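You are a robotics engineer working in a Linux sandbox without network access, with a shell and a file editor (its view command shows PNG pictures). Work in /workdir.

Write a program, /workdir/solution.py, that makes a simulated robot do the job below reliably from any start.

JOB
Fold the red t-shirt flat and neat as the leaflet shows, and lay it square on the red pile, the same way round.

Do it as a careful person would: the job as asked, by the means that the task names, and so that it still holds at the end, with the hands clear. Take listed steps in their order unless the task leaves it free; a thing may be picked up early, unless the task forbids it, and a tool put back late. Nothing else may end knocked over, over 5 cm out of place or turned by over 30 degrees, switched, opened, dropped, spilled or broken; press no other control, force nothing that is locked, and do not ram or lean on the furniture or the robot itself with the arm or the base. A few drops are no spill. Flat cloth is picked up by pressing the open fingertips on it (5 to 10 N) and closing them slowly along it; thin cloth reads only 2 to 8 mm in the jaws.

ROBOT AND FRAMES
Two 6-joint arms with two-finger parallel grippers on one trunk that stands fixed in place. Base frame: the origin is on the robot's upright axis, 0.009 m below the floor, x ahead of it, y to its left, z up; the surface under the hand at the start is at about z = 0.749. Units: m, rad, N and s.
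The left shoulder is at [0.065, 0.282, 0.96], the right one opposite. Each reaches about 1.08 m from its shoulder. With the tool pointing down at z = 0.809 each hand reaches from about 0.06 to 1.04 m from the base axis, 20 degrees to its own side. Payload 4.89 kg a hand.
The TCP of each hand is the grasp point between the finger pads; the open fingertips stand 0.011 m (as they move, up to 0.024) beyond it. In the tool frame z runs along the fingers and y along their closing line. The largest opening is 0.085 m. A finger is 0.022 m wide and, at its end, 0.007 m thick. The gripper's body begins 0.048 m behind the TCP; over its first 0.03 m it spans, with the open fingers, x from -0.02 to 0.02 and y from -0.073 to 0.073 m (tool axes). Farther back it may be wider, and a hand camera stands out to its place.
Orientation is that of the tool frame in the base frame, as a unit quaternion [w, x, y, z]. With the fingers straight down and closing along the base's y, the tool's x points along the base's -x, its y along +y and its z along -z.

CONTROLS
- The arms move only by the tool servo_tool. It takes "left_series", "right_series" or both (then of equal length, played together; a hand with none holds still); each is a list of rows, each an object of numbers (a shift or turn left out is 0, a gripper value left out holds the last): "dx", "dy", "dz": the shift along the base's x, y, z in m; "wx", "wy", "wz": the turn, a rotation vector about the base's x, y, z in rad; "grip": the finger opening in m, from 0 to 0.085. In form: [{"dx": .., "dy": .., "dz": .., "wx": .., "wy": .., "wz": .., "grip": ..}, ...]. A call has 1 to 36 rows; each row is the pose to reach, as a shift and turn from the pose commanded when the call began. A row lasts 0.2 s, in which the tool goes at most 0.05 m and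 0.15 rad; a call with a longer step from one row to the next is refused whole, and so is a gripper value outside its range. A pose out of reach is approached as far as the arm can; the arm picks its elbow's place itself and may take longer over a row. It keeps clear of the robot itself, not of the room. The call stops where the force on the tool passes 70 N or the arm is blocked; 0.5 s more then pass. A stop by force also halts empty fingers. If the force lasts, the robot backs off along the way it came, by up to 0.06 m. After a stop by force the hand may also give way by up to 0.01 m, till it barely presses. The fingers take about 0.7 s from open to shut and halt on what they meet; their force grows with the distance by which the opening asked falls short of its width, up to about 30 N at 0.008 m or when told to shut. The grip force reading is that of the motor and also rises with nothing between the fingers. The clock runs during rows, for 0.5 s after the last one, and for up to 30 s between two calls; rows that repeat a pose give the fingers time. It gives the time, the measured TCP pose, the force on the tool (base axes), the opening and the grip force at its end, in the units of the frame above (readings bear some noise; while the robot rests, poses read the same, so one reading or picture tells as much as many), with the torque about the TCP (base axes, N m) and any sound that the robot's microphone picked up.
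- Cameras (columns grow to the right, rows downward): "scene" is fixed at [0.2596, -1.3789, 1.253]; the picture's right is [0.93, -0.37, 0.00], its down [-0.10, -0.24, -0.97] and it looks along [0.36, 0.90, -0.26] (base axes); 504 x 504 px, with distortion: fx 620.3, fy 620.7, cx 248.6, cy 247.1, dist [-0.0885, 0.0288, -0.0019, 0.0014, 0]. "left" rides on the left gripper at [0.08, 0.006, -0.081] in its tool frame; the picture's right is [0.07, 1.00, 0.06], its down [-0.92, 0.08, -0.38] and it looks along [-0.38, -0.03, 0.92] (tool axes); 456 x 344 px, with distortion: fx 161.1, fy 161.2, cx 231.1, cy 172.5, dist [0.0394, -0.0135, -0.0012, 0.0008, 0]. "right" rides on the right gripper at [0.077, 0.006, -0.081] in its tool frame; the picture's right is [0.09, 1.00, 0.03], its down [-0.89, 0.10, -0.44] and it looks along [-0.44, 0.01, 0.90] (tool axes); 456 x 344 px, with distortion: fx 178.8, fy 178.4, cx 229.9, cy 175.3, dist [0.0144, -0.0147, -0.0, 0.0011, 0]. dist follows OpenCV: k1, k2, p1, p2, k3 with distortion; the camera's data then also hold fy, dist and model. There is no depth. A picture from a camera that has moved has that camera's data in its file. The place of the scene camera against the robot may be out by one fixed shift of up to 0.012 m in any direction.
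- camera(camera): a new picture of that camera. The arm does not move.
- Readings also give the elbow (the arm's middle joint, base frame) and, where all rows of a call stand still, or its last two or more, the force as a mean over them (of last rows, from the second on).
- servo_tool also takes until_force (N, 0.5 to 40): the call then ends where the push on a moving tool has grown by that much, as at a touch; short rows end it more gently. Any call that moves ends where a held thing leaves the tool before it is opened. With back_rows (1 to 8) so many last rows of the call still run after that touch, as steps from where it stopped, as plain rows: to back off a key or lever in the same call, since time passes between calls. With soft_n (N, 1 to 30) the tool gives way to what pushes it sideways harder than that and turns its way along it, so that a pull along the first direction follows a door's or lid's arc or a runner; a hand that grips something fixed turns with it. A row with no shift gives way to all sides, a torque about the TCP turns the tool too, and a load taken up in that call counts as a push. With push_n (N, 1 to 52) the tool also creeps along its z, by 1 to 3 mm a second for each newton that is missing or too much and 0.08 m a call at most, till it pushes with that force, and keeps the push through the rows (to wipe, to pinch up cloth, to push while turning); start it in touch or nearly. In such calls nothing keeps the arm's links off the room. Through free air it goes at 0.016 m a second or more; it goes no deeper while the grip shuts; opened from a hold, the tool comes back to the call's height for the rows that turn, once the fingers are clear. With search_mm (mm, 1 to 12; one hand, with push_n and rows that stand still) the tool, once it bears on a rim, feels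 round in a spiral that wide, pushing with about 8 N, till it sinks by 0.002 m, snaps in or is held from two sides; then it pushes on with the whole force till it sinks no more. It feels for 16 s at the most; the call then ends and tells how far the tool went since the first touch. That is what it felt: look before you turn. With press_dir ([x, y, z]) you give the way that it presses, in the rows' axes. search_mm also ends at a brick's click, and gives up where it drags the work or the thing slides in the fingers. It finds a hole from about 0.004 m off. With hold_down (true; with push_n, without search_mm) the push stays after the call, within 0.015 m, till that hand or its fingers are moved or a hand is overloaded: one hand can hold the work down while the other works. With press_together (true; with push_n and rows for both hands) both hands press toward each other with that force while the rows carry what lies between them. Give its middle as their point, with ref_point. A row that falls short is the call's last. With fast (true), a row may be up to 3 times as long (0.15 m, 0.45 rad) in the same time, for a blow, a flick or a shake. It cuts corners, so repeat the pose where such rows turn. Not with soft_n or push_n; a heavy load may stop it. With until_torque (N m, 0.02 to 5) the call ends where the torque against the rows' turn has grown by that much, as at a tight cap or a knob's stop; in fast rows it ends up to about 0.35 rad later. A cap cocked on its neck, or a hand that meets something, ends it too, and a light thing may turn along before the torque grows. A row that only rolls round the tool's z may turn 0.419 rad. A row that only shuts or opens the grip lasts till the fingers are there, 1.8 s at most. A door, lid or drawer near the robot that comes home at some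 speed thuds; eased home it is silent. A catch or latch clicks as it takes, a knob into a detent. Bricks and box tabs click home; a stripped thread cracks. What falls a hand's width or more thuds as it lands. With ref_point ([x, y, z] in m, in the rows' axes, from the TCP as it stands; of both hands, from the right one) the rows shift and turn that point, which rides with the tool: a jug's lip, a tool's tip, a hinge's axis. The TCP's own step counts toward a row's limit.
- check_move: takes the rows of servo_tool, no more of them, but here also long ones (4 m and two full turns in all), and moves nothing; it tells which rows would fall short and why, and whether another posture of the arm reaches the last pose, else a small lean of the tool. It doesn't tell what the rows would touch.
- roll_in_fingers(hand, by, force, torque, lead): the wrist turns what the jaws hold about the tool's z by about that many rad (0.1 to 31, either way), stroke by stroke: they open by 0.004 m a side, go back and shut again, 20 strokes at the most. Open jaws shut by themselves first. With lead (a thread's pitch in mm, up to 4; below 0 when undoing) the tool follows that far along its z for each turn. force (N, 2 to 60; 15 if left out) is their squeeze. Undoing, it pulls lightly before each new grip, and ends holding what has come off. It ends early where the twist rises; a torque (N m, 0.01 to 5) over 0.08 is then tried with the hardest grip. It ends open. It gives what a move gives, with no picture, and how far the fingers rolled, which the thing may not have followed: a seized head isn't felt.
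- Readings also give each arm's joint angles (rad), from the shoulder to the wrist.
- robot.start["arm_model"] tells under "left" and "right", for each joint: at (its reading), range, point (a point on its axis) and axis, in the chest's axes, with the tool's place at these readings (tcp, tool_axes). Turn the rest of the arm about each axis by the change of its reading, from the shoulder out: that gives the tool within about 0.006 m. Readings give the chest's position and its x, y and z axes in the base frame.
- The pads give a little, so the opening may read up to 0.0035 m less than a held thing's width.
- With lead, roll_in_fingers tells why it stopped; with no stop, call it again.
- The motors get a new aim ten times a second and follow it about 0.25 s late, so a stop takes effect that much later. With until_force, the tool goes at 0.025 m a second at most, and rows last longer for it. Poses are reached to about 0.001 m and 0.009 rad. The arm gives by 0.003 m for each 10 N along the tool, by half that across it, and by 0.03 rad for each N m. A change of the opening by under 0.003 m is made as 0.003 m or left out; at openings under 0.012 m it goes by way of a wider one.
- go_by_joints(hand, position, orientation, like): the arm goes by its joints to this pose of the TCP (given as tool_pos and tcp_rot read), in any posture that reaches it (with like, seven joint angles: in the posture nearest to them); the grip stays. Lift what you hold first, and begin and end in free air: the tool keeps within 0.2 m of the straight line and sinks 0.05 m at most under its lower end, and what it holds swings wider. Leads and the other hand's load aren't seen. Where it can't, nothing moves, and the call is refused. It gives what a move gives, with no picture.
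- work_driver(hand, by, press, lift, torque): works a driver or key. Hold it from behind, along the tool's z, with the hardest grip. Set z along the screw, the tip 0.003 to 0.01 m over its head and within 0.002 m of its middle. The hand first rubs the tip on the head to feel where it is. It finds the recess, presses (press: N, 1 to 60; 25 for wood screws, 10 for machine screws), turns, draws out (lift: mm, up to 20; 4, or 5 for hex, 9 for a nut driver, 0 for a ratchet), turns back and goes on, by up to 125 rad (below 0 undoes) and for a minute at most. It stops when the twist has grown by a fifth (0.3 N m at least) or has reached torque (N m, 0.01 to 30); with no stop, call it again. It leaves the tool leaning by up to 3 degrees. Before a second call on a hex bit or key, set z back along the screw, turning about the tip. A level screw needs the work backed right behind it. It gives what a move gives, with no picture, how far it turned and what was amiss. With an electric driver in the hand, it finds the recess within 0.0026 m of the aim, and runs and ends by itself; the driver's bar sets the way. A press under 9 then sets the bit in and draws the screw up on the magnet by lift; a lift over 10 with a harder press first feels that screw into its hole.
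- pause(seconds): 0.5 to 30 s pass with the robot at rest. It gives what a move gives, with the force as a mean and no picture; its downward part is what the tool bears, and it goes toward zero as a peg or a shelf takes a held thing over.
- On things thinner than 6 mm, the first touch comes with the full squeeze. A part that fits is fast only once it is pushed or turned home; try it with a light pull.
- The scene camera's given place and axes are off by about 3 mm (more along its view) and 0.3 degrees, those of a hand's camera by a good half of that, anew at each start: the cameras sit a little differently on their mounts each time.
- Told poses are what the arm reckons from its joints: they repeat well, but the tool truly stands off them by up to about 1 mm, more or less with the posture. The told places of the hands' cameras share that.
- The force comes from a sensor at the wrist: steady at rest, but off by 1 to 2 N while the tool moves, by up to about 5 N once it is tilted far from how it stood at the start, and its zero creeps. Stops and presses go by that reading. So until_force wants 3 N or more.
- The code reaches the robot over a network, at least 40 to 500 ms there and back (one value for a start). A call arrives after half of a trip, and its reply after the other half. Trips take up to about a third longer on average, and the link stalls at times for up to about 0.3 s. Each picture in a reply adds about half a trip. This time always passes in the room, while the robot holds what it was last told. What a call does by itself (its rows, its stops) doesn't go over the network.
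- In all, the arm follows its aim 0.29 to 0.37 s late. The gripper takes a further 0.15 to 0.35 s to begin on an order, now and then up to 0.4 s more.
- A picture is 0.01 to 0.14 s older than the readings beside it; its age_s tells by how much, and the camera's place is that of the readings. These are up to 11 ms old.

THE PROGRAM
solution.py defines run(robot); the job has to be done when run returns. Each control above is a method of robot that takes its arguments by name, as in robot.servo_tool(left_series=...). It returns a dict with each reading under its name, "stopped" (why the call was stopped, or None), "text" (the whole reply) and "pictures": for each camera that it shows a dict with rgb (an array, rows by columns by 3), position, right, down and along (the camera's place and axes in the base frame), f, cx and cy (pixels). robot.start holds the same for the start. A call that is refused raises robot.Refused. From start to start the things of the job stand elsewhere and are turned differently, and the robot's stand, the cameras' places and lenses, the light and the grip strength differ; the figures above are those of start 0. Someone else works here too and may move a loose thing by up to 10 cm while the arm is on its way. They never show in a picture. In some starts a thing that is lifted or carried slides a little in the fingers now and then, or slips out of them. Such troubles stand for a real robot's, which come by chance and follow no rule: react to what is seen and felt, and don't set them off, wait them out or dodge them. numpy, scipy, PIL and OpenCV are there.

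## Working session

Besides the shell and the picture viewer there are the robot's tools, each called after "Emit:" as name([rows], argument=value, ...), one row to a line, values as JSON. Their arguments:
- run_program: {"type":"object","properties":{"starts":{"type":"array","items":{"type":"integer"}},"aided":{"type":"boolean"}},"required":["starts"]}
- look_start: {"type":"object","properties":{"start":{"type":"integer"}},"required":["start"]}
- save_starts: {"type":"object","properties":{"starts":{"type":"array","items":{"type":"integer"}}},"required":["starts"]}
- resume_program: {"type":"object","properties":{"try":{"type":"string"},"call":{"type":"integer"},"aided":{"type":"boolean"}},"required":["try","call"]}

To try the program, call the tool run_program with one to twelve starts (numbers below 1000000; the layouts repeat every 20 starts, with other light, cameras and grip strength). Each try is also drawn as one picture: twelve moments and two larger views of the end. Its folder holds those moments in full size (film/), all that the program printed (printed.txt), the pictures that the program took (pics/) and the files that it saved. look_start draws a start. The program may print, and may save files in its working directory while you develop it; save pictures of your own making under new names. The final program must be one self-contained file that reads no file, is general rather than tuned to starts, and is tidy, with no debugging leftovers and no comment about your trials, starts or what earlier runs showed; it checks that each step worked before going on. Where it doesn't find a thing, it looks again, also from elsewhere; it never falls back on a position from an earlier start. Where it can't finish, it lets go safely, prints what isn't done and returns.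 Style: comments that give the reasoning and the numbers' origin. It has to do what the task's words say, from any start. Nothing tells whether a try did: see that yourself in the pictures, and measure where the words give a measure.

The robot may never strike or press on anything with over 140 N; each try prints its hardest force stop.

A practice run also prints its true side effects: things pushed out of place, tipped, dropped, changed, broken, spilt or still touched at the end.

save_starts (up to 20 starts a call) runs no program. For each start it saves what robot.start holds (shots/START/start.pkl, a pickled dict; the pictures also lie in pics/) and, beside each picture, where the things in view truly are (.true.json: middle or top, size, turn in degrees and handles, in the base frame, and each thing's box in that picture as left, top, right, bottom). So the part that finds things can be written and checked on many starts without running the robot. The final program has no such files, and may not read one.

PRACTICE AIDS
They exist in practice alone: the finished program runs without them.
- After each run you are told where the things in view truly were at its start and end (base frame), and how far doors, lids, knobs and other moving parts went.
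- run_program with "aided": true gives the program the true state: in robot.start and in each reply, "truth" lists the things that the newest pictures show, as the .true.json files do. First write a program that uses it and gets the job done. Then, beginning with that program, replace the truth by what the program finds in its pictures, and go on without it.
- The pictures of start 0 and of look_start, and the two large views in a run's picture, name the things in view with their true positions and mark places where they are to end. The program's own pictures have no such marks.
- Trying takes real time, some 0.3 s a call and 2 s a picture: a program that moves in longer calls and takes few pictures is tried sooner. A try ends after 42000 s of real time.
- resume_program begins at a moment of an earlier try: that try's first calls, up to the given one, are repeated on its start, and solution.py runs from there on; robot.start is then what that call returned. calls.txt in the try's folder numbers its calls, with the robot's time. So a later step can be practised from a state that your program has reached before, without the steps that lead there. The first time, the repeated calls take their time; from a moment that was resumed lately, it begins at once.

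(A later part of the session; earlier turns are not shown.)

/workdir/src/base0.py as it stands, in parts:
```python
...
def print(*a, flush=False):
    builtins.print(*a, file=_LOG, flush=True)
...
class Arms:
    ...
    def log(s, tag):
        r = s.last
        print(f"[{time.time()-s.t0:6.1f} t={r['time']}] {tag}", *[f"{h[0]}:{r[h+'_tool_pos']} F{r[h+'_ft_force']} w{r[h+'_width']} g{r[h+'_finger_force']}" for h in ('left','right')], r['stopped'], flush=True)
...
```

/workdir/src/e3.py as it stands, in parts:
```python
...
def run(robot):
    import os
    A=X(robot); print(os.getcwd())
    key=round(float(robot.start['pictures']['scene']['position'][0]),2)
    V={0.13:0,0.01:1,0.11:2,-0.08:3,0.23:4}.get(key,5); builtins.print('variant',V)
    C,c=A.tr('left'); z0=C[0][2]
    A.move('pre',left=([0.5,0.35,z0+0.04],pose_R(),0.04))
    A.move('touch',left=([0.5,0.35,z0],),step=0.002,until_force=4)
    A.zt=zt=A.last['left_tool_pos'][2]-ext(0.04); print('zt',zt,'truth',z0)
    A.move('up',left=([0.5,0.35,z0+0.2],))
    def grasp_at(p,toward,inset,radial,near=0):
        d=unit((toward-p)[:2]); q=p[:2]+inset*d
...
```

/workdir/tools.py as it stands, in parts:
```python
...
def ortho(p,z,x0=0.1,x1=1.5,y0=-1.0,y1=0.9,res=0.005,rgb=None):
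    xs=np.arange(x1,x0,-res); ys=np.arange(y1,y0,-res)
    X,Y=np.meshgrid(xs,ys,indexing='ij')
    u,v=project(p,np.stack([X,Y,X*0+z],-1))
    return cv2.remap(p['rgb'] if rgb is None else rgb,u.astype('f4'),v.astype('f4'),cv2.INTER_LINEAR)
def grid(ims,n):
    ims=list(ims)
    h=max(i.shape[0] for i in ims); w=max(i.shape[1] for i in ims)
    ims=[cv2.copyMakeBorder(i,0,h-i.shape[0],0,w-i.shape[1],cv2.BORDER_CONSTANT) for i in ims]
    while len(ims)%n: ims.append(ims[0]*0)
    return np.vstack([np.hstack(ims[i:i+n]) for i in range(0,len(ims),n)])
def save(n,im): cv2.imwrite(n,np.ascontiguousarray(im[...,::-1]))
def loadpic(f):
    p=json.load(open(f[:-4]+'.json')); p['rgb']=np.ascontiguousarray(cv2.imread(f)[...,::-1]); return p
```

Emit:
resume_program(try="runs/008_start62", call=1)

```text
start 62: the program ran to its end; ended at 8 s after 7 calls; force stops 0; side effects: none; picture: runs/009_start62/film.png
truly, at the start (base frame, m): red t-shirt middle [0.557, 0.053, 0.767], its own corners (two of the hem, then the upper outer ends) [[0.477, 0.062, 0.738], [0.55, 0.023, 0.741], [0.557, -0.034, 0.738], [0.489, 0.133, 0.738]], the middle of its top edge [0.658, 0.042, 0.746], 18% lying open; shirt leaflet middle [0.795, -0.409, 0.869], turned -91.0 degrees; folded red t-shirt middle [0.499, -0.547, 0.789], turned -99.0 degrees; folded red t-shirt middle [0.501, -0.56, 0.768], turned -98.0 degrees; folded red t-shirt middle [0.507, -0.556, 0.747], turned -100.0 degrees
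truly, at the end (base frame, m): red t-shirt middle [0.557, 0.053, 0.767], its own corners (two of the hem, then the upper outer ends) [[0.477, 0.062, 0.738], [0.55, 0.023, 0.741], [0.557, -0.034, 0.738], [0.489, 0.133, 0.738]], the middle of its top edge [0.658, 0.042, 0.746], 18% lying open; folded red t-shirt middle [0.499, -0.547, 0.789], turned -99.0 degrees; folded red t-shirt middle [0.501, -0.56, 0.768], turned -98.0 degrees; folded red t-shirt middle [0.507, -0.556, 0.747], turned -100.0 degrees; shirt leaflet middle [0.795, -0.409, 0.869], turned -91.0 degrees
WALL 1799026044.5962172 /workdir/runs/009_start62 ['chest axes', 'taken', 'pictures', 'arm_model'] ['left']
WALL 1799026051.2461662
```

Emit:
resume_program(try="runs/008_start82", call=1)

```text
start 82: the program ran to its end; ended at 8 s after 7 calls; force stops 0; side effects: none; picture: runs/010_start82/film.png
truly, at the start (base frame, m): red t-shirt middle [0.557, 0.053, 0.768], its own corners (two of the hem, then the upper outer ends) [[0.477, 0.062, 0.74], [0.55, 0.023, 0.742], [0.557, -0.034, 0.739], [0.489, 0.133, 0.739]], the middle of its top edge [0.658, 0.042, 0.748], 18% lying open; shirt leaflet middle [0.795, -0.409, 0.871], turned -91.0 degrees; folded red t-shirt middle [0.499, -0.547, 0.79], turned -99.0 degrees; folded red t-shirt middle [0.501, -0.56, 0.769], turned -98.0 degrees; folded red t-shirt middle [0.507, -0.556, 0.748], turned -100.0 degrees
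truly, at the end (base frame, m): red t-shirt middle [0.557, 0.053, 0.768], its own corners (two of the hem, then the upper outer ends) [[0.477, 0.062, 0.74], [0.55, 0.023, 0.742], [0.557, -0.034, 0.739], [0.489, 0.133, 0.739]], the middle of its top edge [0.658, 0.042, 0.748], 18% lying open; folded red t-shirt middle [0.499, -0.547, 0.79], turned -99.0 degrees; folded red t-shirt middle [0.501, -0.56, 0.769], turned -98.0 degrees; folded red t-shirt middle [0.507, -0.556, 0.748], turned -100.0 degrees; shirt leaflet middle [0.795, -0.409, 0.871], turned -91.0 degrees
WALL 1799026077.2297132 /workdir/runs/010_start82 ['chest axes', 'taken', 'pictures', 'arm_model'] ['left']
WALL 1799026083.3372104
```

```bash
cd /workdir; python3 - <<'E'
from tools import *
import glob
fs=sorted(glob.glob('runs/009_start62/pics/*left.png'))[-3:]+sorted(glob.glob('runs/010_start82/pics/*left.png'))[-3:]
ims=[]
for f in fs:
    p=loadpic(f); o=ortho(p,.741,0.40,0.72,-0.11,0.21,0.0005)
    for k,c in enumerate([[0.477, 0.062, 0.738], [0.55, 0.023, 0.741], [0.557, -0.034, 0.738], [0.489, 0.133, 0.738],[0.658, 0.042]]):
        cv2.putText(o,str(k),(int((.21-c[1])/.0005),int((.72-c[0])/.0005)),0,.6,(0,255,255),1); cv2.circle(o,(int((.21-c[1])/.0005),int((.72-c[0])/.0005)),3,(0,255,255))
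    ims.append(o)
save('v/a.png',grid(ims,3))
E
```

```text
(no output)
```

View /workdir/v/a.png

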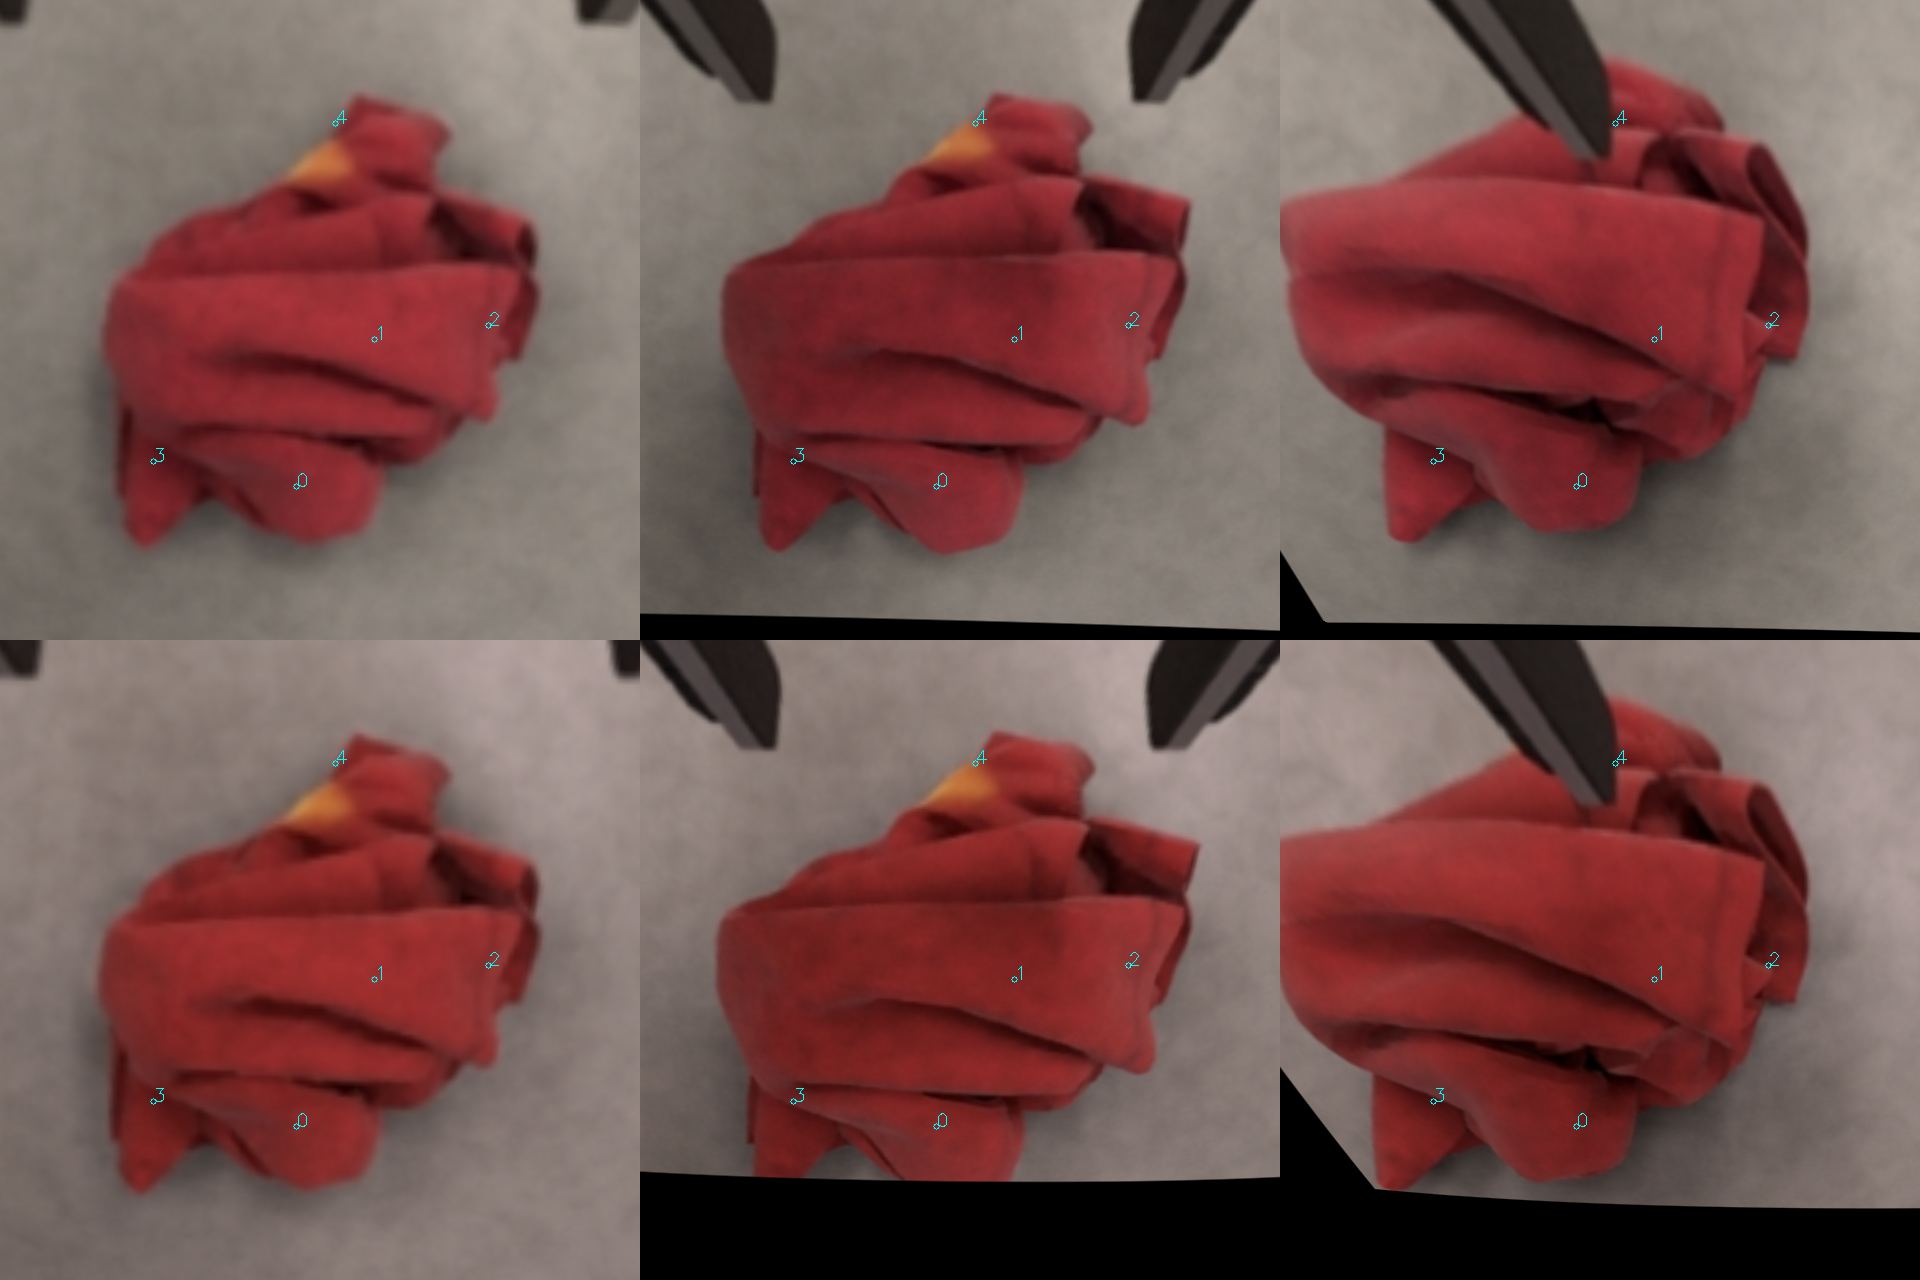

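```bash
cd /workdir; cat > src/a_head.py <<'E'
"""Fold the red t-shirt as the leaflet shows and lay it on the pile."""
import itertools

import cv2
import numpy as np
from scipy import ndimage, optimize
from scipy.spatial import cKDTree
from scipy.spatial.transform import Rotation

HANDS = ('left', 'right')
SIDE = {'left': 1, 'right': -1}

# Sizes of the things, in m, as the cameras measure them.
TABLE_SIZE = (0.70, 1.20)
LEAFLET_SIZE = (0.193, 0.42)
LEAFLET_HEIGHT = 0.265
LEAFLET_LEAN = 0.135           # how far its top edge stands behind its foot
ROUGH_TABLE_Z = 0.745          # the task's figure; good to 15 mm, so it is then felt


class Setback(Exception):
    """A step did not work, but looking again and going on may mend it."""


class GiveUp(Exception):
    """The job cannot be finished."""


# ---------------------------------------------------------------- plane geometry

def unit(v):
    return np.asarray(v, float) / np.linalg.norm(v)


def heading(angle):
    return np.array([np.cos(angle), np.sin(angle)])


def angle_of(v):
    return np.arctan2(v[1], v[0])


def wrap(angle):
    return (angle + np.pi) % (2 * np.pi) - np.pi


def left_of(v):
    return np.array([-v[1], v[0]])


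class Frame:
    """A place and a heading on the table; with a size, the rectangle around it."""

    def __init__(self, centre, angle, size=(0, 0)):
        self.centre = np.array(centre, float)
        self.angle = float(angle)
        self.size = np.array(size, float)
        self.axes = np.array([heading(angle), left_of(heading(angle))])

    def local(self, points):
        return (np.asarray(points)[..., :2] - self.centre) @ self.axes.T

    def world(self, points):
        return np.asarray(points) @ self.axes + self.centre

    def outside(self, points):
        """Distance of points from the rectangle, below zero within it."""
        over = np.abs(self.local(points)) - self.size / 2
        return np.linalg.norm(np.maximum(over, 0), axis=-1) + np.minimum(over.max(-1), 0)

    def corners(self):
        return self.world(self.size / 2 * [[1, 1], [-1, 1], [-1, -1], [1, -1]])

E
cat > src/b_vision.py <<'E'

# ---------------------------------------------------------------- pictures

def project(picture, points):
    """Pixel column and row of base-frame points, and whether the picture holds them."""
    axes = np.array([picture['right'], picture['down'], picture['along']], float)
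    seen = (points - np.asarray(picture['position'])) @ axes.T
    depth = np.maximum(seen[..., 2], 1e-3)
    x, y = seen[..., 0] / depth, seen[..., 1] / depth
    k1, k2, p1, p2, k3 = picture.get('dist', (0,) * 5)
    r2 = x * x + y * y
    gain = 1 + r2 * (k1 + r2 * (k2 + r2 * k3))
    col = picture['cx'] + picture['f'] * (x * gain + 2 * p1 * x * y + p2 * (r2 + 2 * x * x))
    row = picture['cy'] + picture.get('fy', picture['f']) * (
        y * gain + p1 * (r2 + 2 * y * y) + 2 * p2 * x * y)
    rows, cols = picture['rgb'].shape[:2]
    # Far off the axis the lens polynomial turns back into the picture.
    steady = 1 + r2 * (3 * k1 + 5 * k2 * r2) > 0.3
    return col, row, steady & (r2 < 5) & (col > 1) & (col < cols - 2) & (row > 1) & (row < rows - 2)


class Grid:
    """A square of cells on the table, on which pictures are redrawn as seen from above."""

    def __init__(self, centre, half, cell):
        self.origin = np.asarray(centre, float) - half
        self.cell = cell
        steps = np.arange(int(2 * half / cell))
        self.xy = self.place(np.stack(np.meshgrid(steps, steps), -1))

    def place(self, pixels):
        return self.origin + np.asarray(pixels) * self.cell

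    def read(self, image, points):
        pixels = np.rint((points - self.origin) / self.cell).astype(int).clip(0, len(image) - 1)
        return image[pixels[..., 1], pixels[..., 0]]

    def draw(self, picture, z):
        """The picture's colours on the plane at height z, and which cells it truly shows."""
        points = np.dstack([self.xy, np.full(self.xy.shape[:2], z)])
        col, row, shown = project(picture, points)
        col, row = (np.where(shown, m, 0).astype(np.float32) for m in (col, row))
        if 'hidden' in picture:
            shown &= cv2.remap(picture['hidden'], col, row, cv2.INTER_NEAREST) == 0
        return cv2.remap(picture['rgb'].astype(np.float32), col, row, cv2.INTER_LINEAR), shown

    def outline(self, mask):
        """The rim of a blob, anticlockwise, in steps of 2 mm."""
        rims, _ = cv2.findContours(mask.astype(np.uint8), cv2.RETR_EXTERNAL, cv2.CHAIN_APPROX_NONE)
        rim = max(rims, key=cv2.contourArea)
        if cv2.contourArea(rim, oriented=True) < 0:
            rim = rim[::-1]
        return resample(ndimage.gaussian_filter1d(self.place(rim[:, 0]), 1.2, axis=0, mode='wrap'))


RIM_STEP = 0.002


def resample(polygon):
    closed = np.vstack([polygon, polygon[:1]])
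    run = np.r_[0, np.cumsum(np.linalg.norm(np.diff(closed, axis=0), axis=1))]
    at = np.arange(0, run[-1] - RIM_STEP / 2, RIM_STEP)
    return np.stack([np.interp(at, run, closed[:, k]) for k in (0, 1)], 1)


def balanced(colours, where):
    """Colours divided by the table's own grey, which takes out each camera's cast."""
    sample = colours[where] + 1
    ratio = sample[:, 0] / sample[:, 1]
    return (colours + 1) / np.median(sample[ratio <= 1.15 * np.percentile(ratio, 15)], axis=0)


def redness(colours):
    """About 0 on anything grey, in light or shade, and 0.35 to 0.6 on the shirts."""
    return (colours[..., 0] - colours[..., 1]) / (colours[..., 0] + colours[..., 1])


def yellow(colours):
    """Where the pizza print is: bright in green, unlike the cloth, yet weak in blue."""
    red, green, blue = np.moveaxis(colours, -1, 0)
    return (green > 1.35 * blue) & (green > 0.62 * red) & (red > green)


def cloth(colours):
    """Where a shirt is. A pixel that is half shirt and half table has a redness near 0.2."""
    return (redness(colours) > 0.2) | yellow(colours)


def cloth_from_above(grid, pictures, z, within):
    """Cells that are cloth in every picture that shows them, and how many do show them.

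    What stands above the plane is drawn in a different place by each picture, so the
    common part is the footprint.
    """
    common = within.copy()
    count = np.zeros(within.shape, int)
    printed = np.zeros(within.shape)
    for picture in pictures:
        colours, shown = grid.draw(picture, z)
        if (shown & within).sum() > 500:
            colours = balanced(colours, shown & within)
            common &= ndimage.binary_fill_holes(cloth(colours) & shown) | ~shown
            printed += yellow(colours) & shown
            count += shown
    return common & (count > 0), count, printed / np.maximum(count, 1)


def blobs(mask, least):
    labels, n = ndimage.label(mask)
    sizes = np.bincount(labels.ravel())
    return [labels == k for k in range(1, n + 1) if sizes[k] >= least]


def edge_tensor(grid, pictures, z):
    """Strength and direction of edges on the plane z, as a mean over the pictures.

    Edges that truly lie at this height coincide and add up. Each counts as 1 at most, so
    that a faint rim weighs as much as black print.
    """
    total, count = 0, 0
    for picture in pictures:
        colours, shown = grid.draw(picture, z)
        shown = ndimage.binary_erosion(shown, iterations=4)
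        level = cv2.GaussianBlur(np.log(colours + 10), (0, 0), 1.0)
        gy, gx = np.gradient(level, axis=(0, 1))
        tensor = np.stack([(gx * gx).sum(-1), (gx * gy).sum(-1), (gy * gy).sum(-1)], -1)
        tensor /= (tensor[..., 0] + tensor[..., 2] + 0.03 ** 2)[..., None]
        total = total + tensor * shown[..., None]
        count = count + shown
    return (total / np.maximum(count, 2)[..., None]).astype(np.float32)


def edges_across(tensor, angle):
    """How much more the edges run across this heading than along it."""
    return (tensor[..., 0] - tensor[..., 2]) * np.cos(2 * angle) + 2 * tensor[..., 1] * np.sin(2 * angle)


def lattice(*ranges):
    return np.stack(np.meshgrid(*ranges, indexing='ij'), -1)


def find_table(pictures, z, on_table):
    """The table's rectangle: of those around a point on it, the one with most edge under its rim.

    Its first axis is the short one and points away from the robot.
    """
    grid = Grid(on_table, 1.1, 0.005)
    tensor = edge_tensor(grid, pictures, z)
    steps = np.arange(-220, 221) * grid.cell
    deep, wide = np.rint(np.array(TABLE_SIZE) / 2 / grid.cell).astype(int)
    cells = lattice(steps, steps)
    around_point = (np.abs(cells) < np.array(TABLE_SIZE) / 2 - 0.05).all(-1)

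    def best_at(angle):
        frame = Frame(on_table, angle)
        across = edges_across(grid.read(tensor, frame.world(cells)), angle)
        long_rim = ndimage.uniform_filter1d(across, 2 * wide, axis=1) * wide
        short_rim = -ndimage.uniform_filter1d(across, 2 * deep, axis=0) * deep
        score = (np.roll(long_rim, deep, 0) + np.roll(long_rim, -deep, 0)
                 + np.roll(short_rim, wide, 1) + np.roll(short_rim, -wide, 1)) * around_point
        k = np.unravel_index(score.argmax(), score.shape)
        return score[k], angle, frame.world(cells[k])

    rough = max(best_at(a)[:2] for a in np.radians(np.arange(-90, 90, 1.5)))[1]
    _, angle, centre = max((best_at(rough + a) for a in np.radians(np.arange(-1, 1.1, 0.25))),
                           key=lambda found: found[0])
    return Frame(centre, angle if heading(angle) @ centre > 0 else wrap(angle + np.pi), TABLE_SIZE)


def find_leaflet(pictures, z, table, taken):
    """The leaflet's footprint, by the four edges of its leaning face; its first axis points back.

    `taken` are points where something else lies.
    """
    grid = Grid(table.centre, 0.75, 0.005)
    levels = np.linspace(0, 1, 7)
    tensors = [edge_tensor(grid, pictures, z + f * LEAFLET_HEIGHT) for f in levels]
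    depth, width = LEAFLET_SIZE
    along = np.linspace(-0.48, 0.48, 15) * width
    centres = table.world(lattice(np.arange(-0.3, 0.3, 0.006), np.arange(-0.45, 0.45, 0.006))).reshape(-1, 2)
    centres = centres[cKDTree(taken).query(centres)[0] > 0.18]
    best = (-np.inf, None)
    for angle in np.radians(np.arange(0, 360, 2.5)):
        turn = Frame((0, 0), angle)
        score = 0
        for f, tensor in zip(levels, tensors):
            back = f * LEAFLET_LEAN - depth / 2
            if f in (0, 1):
                offsets, strength = [(back, a) for a in along], edges_across(tensor, angle)
            else:
                offsets, strength = [(back, -width / 2), (back, width / 2)], tensor[..., 0] + tensor[..., 2]
            score = score + grid.read(strength, centres[:, None] + turn.world(offsets)).sum(1)
        if score.max() > best[0]:
            best = (score.max(), Frame(centres[score.argmax()], angle, LEAFLET_SIZE))
    return best[1]


def find_shirts(pictures, z):
    """Rough middles of the loose shirt and of the pile, or None where one isn't seen."""
    grid = Grid((0.75, 0), 0.9, 0.004)
    ahead = (grid.xy[..., 0] > 0.2) & (np.linalg.norm(grid.xy, axis=-1) < 1.35)
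    common, count, printed = cloth_from_above(grid, pictures, z + 0.03, ahead)
    found = blobs(ndimage.binary_opening(common & (count >= 2), iterations=4), 0.012 / grid.cell ** 2)
    if len(found) < 2:
        return None
    # The pile is the one that shows the whole print.
    found = sorted(found, key=np.sum)[-2:]
    found.sort(key=lambda blob: printed[blob].sum())
    return [grid.xy[blob].mean(0) for blob in found]

E
cat > t_survey.py <<'E'
import glob,time,json,pickle,tools
exec(open('src/a_head.py').read()+open('src/b_vision.py').read())
ims=[]
for i in [1, 2, 4, 7, 8, 10, 12, 13, 16, 18, 19, 6]:
    T=sum([json.load(open(f))['things'] for f in glob.glob(f'shots/{i}/pics/*.true.json')],[])
    z=[t for t in T if t['name']=='red t-shirt'][0]['own_corners'][0][2]-.001
    P=[tools.loadpic(f) for f in sorted(glob.glob(f'runs/003_start{i}/pics/*.png'))]
    for p in P:
        if p['f']<300: p['hidden']=np.zeros((344,456),'u1'); p['hidden'][195:]=1
    t0=time.time()
    H=P[3:]
    heap,pile=find_shirts(H,ROUGH_TABLE_Z); t1=time.time()
    tb=find_table(P[2:],z,heap); t2=time.time()
    lf=find_leaflet(P[2:],z,tb,[heap,pile]); t3=time.time()
    print(i,heap.round(2),pile.round(2),tb.centre.round(3),round(np.degrees(tb.angle),1),lf.centre.round(3),round(np.degrees(wrap(lf.angle))),[(t['centre'],t['yaw']+90) for t in T if 'leaf' in t['name']][:1],np.diff([t0,t1,t2,t3]).round(1))
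    o=tools.ortho(P[4],z,res=.005); a=tools.ortho(P[3],z,res=.005); o[:,:150]=a[:,:150]
    for fr in (tb,lf):
        c=fr.corners(); cv2.polylines(o,[np.int32(np.c_[(.9-c[:,1])/.005,(1.5-c[:,0])/.005])],True,(0,255,255))
    ims.append(o)
tools.save('v/a.png',tools.grid(ims,4))
E
python3 t_survey.py
```

```text
1 [ 0.68 -0.06] [ 0.62 -0.44] [ 0.793 -0.129] -2.0 [0.553 0.227] -2 [] [0.1 1.3 1.8]
2 [0.55 0.05] [ 0.52 -0.55] [ 0.623 -0.117] -0.5 [ 0.795 -0.407] 0 [([0.795, -0.409, 0.864], -1.0)] [0.1 1.3 2.1]
4 [ 0.58 -0.03] [ 0.53 -0.45] [ 0.607 -0.091] 5.0 [0.832 0.235] -178 [([0.858, -0.415, 0.863], 7.0)] [0.1 1.3 1.9]
7 [ 0.84 -0.21] [ 0.53 -0.58] [ 0.798 -0.382] -39.5 [ 0.756 -0.791] -38 [] [0.1 1.2 1.8]
8 [0.62 0.07] [ 0.64 -0.45] [ 0.68  -0.058] 0.8 [ 0.437 -0.289] 0 [([0.913, -0.302, 0.868], -1.0)] [0.1 1.2 1.9]
10 [0.59 0.12] [ 0.52 -0.23] [0.643 0.036] -5.0 [ 0.804 -0.261] -2 [([0.82, -0.272, 0.873], -2.0)] [0.1 1.3 1.9]
12 [ 0.53 -0.55] [ 0.63 -0.07] [ 0.637 -0.214] -5.8 [ 0.781 -0.584] 0 [([0.797, -0.592, 0.868], 1.0)] [0.1 1.3 1.9]
13 [0.68 0.02] [ 0.61 -0.46] [ 0.792 -0.087] -2.8 [0.559 0.326] -2 [([0.987, -0.432, 0.865], -2.0)] [0.1 1.3 1.9]
16 [ 0.64 -0.02] [ 0.61 -0.51] [ 0.695 -0.072] 6.5 [0.899 0.307] -175 [([0.901, -0.367, 0.865], 9.0)] [0.1 1.3 2. ]
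18 [ 0.9  -0.07] [ 0.5  -0.33] [ 0.901 -0.145] -47.2 [ 0.747 -0.508] -48 [([0.745, -0.518, 0.881], -47.0)] [0.1 1.3 2. ]
19 [0.97 0.03] [ 0.91 -0.52] [ 1.045 -0.133] -6.0 [0.828 0.27 ] -5 [] [0.1 1.3 2. ]
6 [0.74 0.1 ] [ 0.67 -0.33] [0.819 0.043] -1.5 [ 0.966 -0.315] 0 [] [0.1 1.2 2. ]
```

View /workdir/v/a.png

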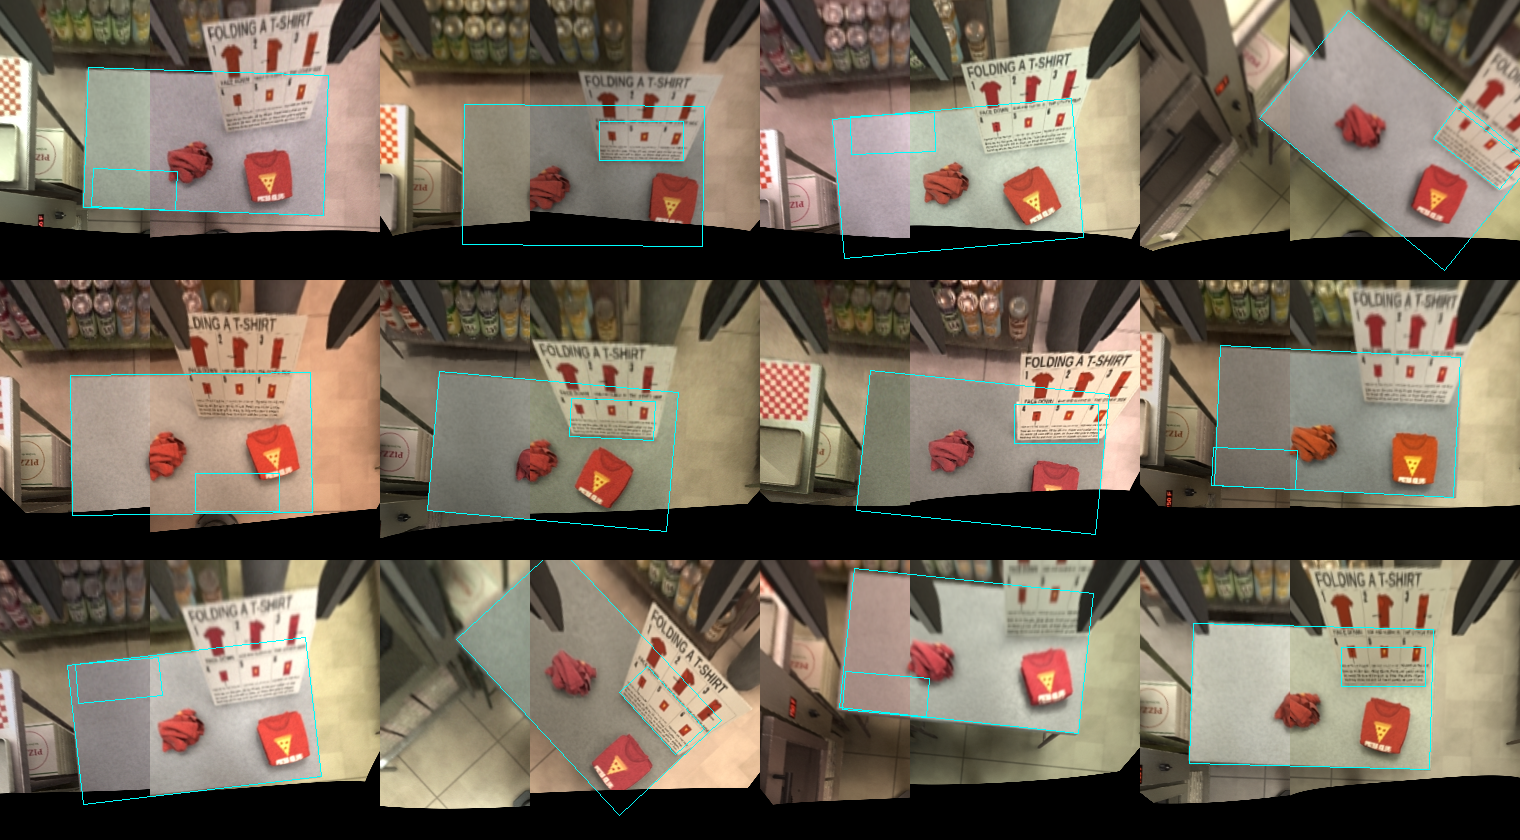

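```bash
cd /workdir; python3 - <<'E'
s=open('src/b_vision.py').read()
i=s.index('def find_leaflet')
s=s[:i]+'''def bare_table(grid, pictures, z, table):
    """Cells that at least one picture shows as smooth and of the table's grey."""
    within = table.outside(grid.xy) < -0.01
    bare = np.zeros(within.shape, bool)
    for picture in pictures:
        colours, shown = grid.draw(picture, z)
        if (shown & within).mean() > 0.3 * within.mean():
            level = np.log(cv2.GaussianBlur(balanced(colours, shown & within), (0, 0), 0.8))
            spread = cv2.morphologyEx(level, cv2.MORPH_GRADIENT, np.ones((7, 7))).max(-1)
            plain = shown & (spread < 0.16) & (np.abs(level).max(-1) < 0.3)
            bare |= ndimage.binary_opening(plain, iterations=3)
    return ndimage.binary_dilation(bare, np.ones((7, 7)))


def find_leaflet(pictures, z, table):
    """The leaflet's footprint, its first axis pointing from its face to its back, or None.

    It stands where neither bare table nor cloth is seen; the four edges of its leaning face
    then fix it.
    """
    grid = Grid(table.centre, 0.75, 0.005)
    within = table.outside(grid.xy) < 0
    shirts = ndimage.binary_opening(cloth_from_above(grid, pictures, z, within)[0], iterations=8)
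    covered = within & ~bare_table(grid, pictures, z, table) & ~ndimage.binary_dilation(shirts, iterations=5)
    levels = np.linspace(0, 1, 7)
    tensors = [edge_tensor(grid, pictures, z + f * LEAFLET_HEIGHT) for f in levels]
    depth, width = LEAFLET_SIZE
    along = np.linspace(-0.48, 0.48, 15) * width
    area = lattice(np.linspace(-0.45, 0.3, 5) * depth, along[::2]).reshape(-1, 2)
    centres = grid.xy[ndimage.uniform_filter(covered.astype(float), 25) > 0.7]
    best = (0, None)
    for angle in np.radians(np.arange(0, 360, 2.5)):
        turn = Frame((0, 0), angle)
        cover = grid.read(covered, centres[:, None] + turn.world(area)).mean(1)
        likely, score = centres[cover > 0.75], 30 * cover[cover > 0.75]
        if not len(likely):
            continue
        for f, tensor in zip(levels, tensors):
            back = f * LEAFLET_LEAN - depth / 2
            if f in (0, 1):
                offsets, strength = [(back, a) for a in along], edges_across(tensor, angle)
            else:
                offsets, strength = [(back, -width / 2), (back, width / 2)], tensor[..., 0] + tensor[..., 2]
            score += grid.read(strength, likely[:, None] + turn.world(offsets)).sum(1)
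        if score.max() > best[0]:
            best = (score.max(), Frame(likely[score.argmax()], angle, LEAFLET_SIZE))
    return best[1]


def find_shirts(pictures, z, table=None):
    """Rough middles of the two largest masses of cloth, the pile last: it shows the whole print.

    Until the table is known, two pictures must agree, which rules out red things in the room.
    """
    grid = Grid((0.75, 0), 0.9, 0.004)
    if table:
        within, agreeing = table.outside(grid.xy) < 0.02, 1
    else:
        within, agreeing = (grid.xy[..., 0] > 0.2) & (np.linalg.norm(grid.xy, axis=-1) < 1.35), 2
    common, count, printed = cloth_from_above(grid, pictures, z + 0.02, within)
    found = blobs(ndimage.binary_opening(common & (count >= agreeing), iterations=4), 0.014 / grid.cell ** 2)
    found = sorted(sorted(found, key=np.sum)[-2:], key=lambda blob: printed[blob].mean())
    return [grid.xy[blob].mean(0) for blob in found]

'''
open('src/b_vision.py','w').write(s)
s=open('t_survey.py').read()
s=s.replace("heap,pile=find_shirts(H,ROUGH_TABLE_Z)","heap=find_shirts(H,ROUGH_TABLE_Z)[0]").replace("z,tb,[heap,pile]);","z,tb); heap,pile=find_shirts(H+P[:2],z,tb);")
s=s.replace("    ims.append(o)","""    f=np.c_[lf.world([[-.0965,-.21],[-.0965,.21],[LEAFLET_LEAN-.0965,.21],[LEAFLET_LEAN-.0965,-.21]]),[z,z,z+.265,z+.265]]
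    for p in P[2:4]:
        o=p['rgb'].copy(); u,v,_=project(p,f); cv2.polylines(o,[np.int32(np.c_[u,v])],True,(0,255,255)); ims.append(o[150:494,250:] if len(o)>400 else o[:,:250])""").replace("grid(ims,4)","grid(ims[:12],6)")
open('t_survey.py','w').write(s)
E
python3 t_survey.py
```

```text
Traceback (most recent call last):
  File "/workdir/t_survey.py", line 15, in <module>
    print(i,heap.round(2),pile.round(2),tb.centre.round(3),round(np.degrees(tb.angle),1),lf.centre.round(3),round(np.degrees(wrap(lf.angle))),[(t['centre'],t['yaw']+90) for t in T if 'leaf' in t['name']][:1],np.diff([t0,t1,t2,t3]).round(1))
                                                                                         ^^^^^^^^^
AttributeError: 'NoneType' object has no attribute 'centre'
```

View /workdir/v/a.png

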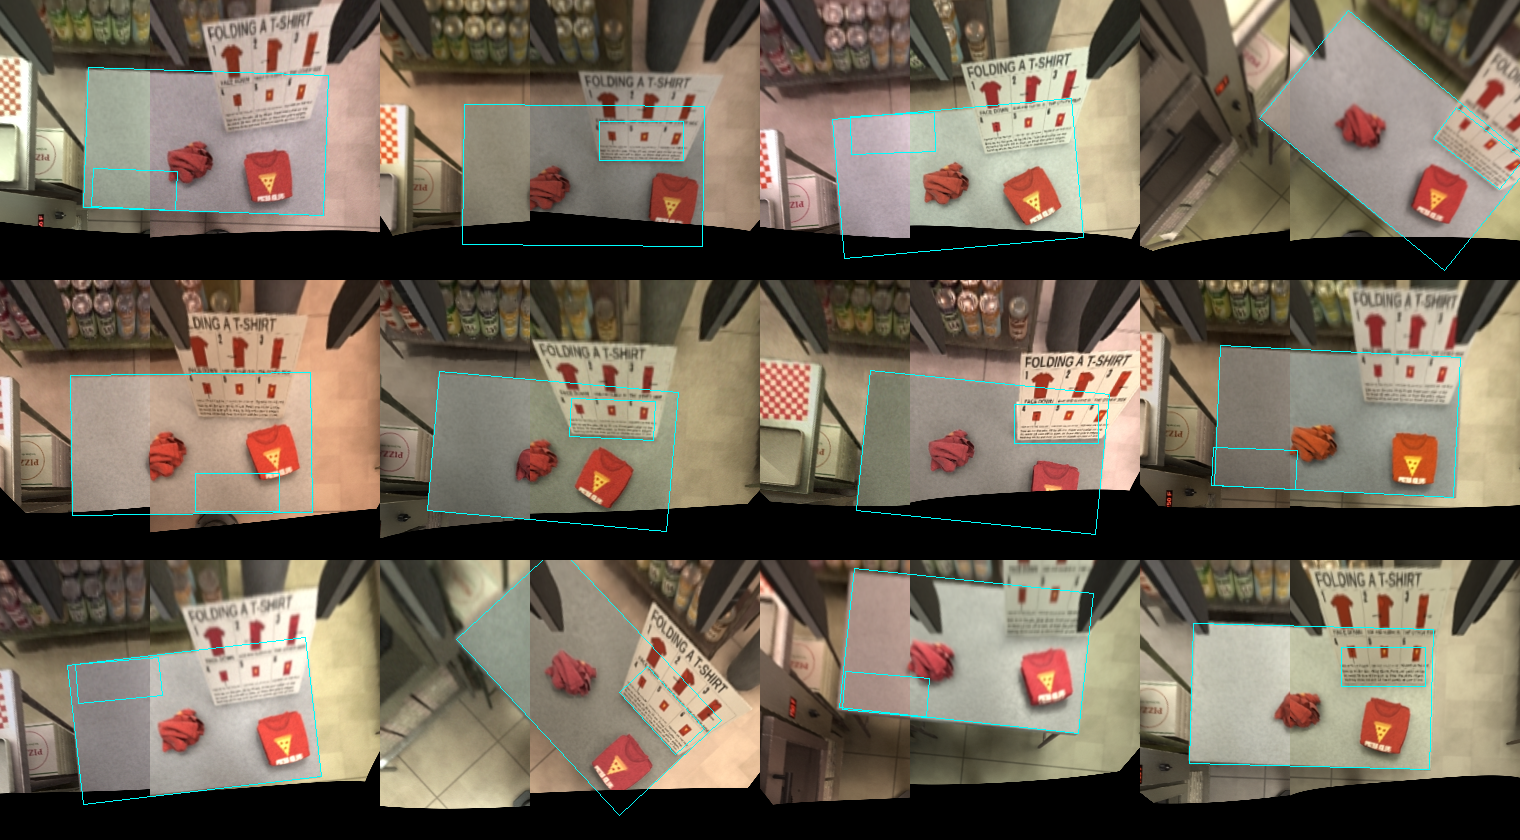

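```bash
cd /workdir; python3 - <<'E'
s=open('src/b_vision.py').read()
s=s.replace("at least one picture shows as smooth","most pictures show as smooth").replace("bare = np.zeros(within.shape, bool)","votes = np.zeros(within.shape)")
s=s.replace("""            bare |= ndimage.binary_opening(plain, iterations=3)
    return ndimage.binary_dilation(bare, np.ones((7, 7)))""","""            plain = ndimage.binary_dilation(ndimage.binary_opening(plain, iterations=4), np.ones((7, 7)))
            votes += shown * (plain - 0.45)
    return votes >= 0""")
open('src/b_vision.py','w').write(s)
E
python3 t_survey.py
```

```text
1 [ 0.68 -0.06] [ 0.63 -0.44] [ 0.793 -0.13 ] -2.0 [ 0.953 -0.41 ] 10 [] [0.1 1.3 1. ]
2 [0.55 0.06] [ 0.51 -0.56] [ 0.623 -0.117] -1.0 [ 0.798 -0.407] 0 [([0.795, -0.409, 0.864], -1.0)] [0.1 1.3 1.5]
4 [ 0.58 -0.03] [ 0.53 -0.45] [ 0.608 -0.087] 5.0 [ 0.858 -0.427] 7 [([0.858, -0.415, 0.863], 7.0)] [0.1 1.4 1.1]
7 [ 0.85 -0.21] [ 0.54 -0.59] [ 0.796 -0.383] -39.2 [ 0.756 -0.788] -38 [] [0.1 1.3 1. ]
8 [0.62 0.07] [ 0.64 -0.45] [ 0.679 -0.057] 0.8 [ 0.899 -0.302] -8 [([0.913, -0.302, 0.868], -1.0)] [0.1 1.3 1. ]
10 [0.59 0.12] [ 0.52 -0.24] [0.642 0.037] -5.0 [ 0.802 -0.263] -2 [([0.82, -0.272, 0.873], -2.0)] [0.1 1.4 1.3]
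12 [ 0.63 -0.06] [ 0.5  -0.56] [ 0.627 -0.211] -6.5 [ 0.797 -0.601] 0 [([0.797, -0.592, 0.868], 1.0)] [0.1 1.3 1.2]
13 [0.68 0.02] [ 0.61 -0.47] [ 0.792 -0.093] -3.0 [ 0.982 -0.448] -2 [([0.987, -0.432, 0.865], -2.0)] [0.1 1.3 1.3]
16 [ 0.64 -0.02] [ 0.61 -0.51] [ 0.694 -0.073] 6.5 [ 0.899 -0.373] 10 [([0.901, -0.367, 0.865], 9.0)] [0.1 1.2 1.1]
18 [ 0.91 -0.07] [ 0.49 -0.33] [ 0.903 -0.147] -47.3 [ 0.743 -0.517] -48 [([0.745, -0.518, 0.881], -47.0)] [0.1 1.4 1.5]
19 [0.98 0.04] [ 0.92 -0.52] [ 1.046 -0.13 ] -6.0 [ 1.206 -0.48 ] -5 [] [0.1 1.3 1.2]
6 [0.74 0.1 ] [ 0.68 -0.33] [0.821 0.04 ] -1.5 [ 0.966 -0.34 ] 0 [] [0.1 1.2 1. ]
```

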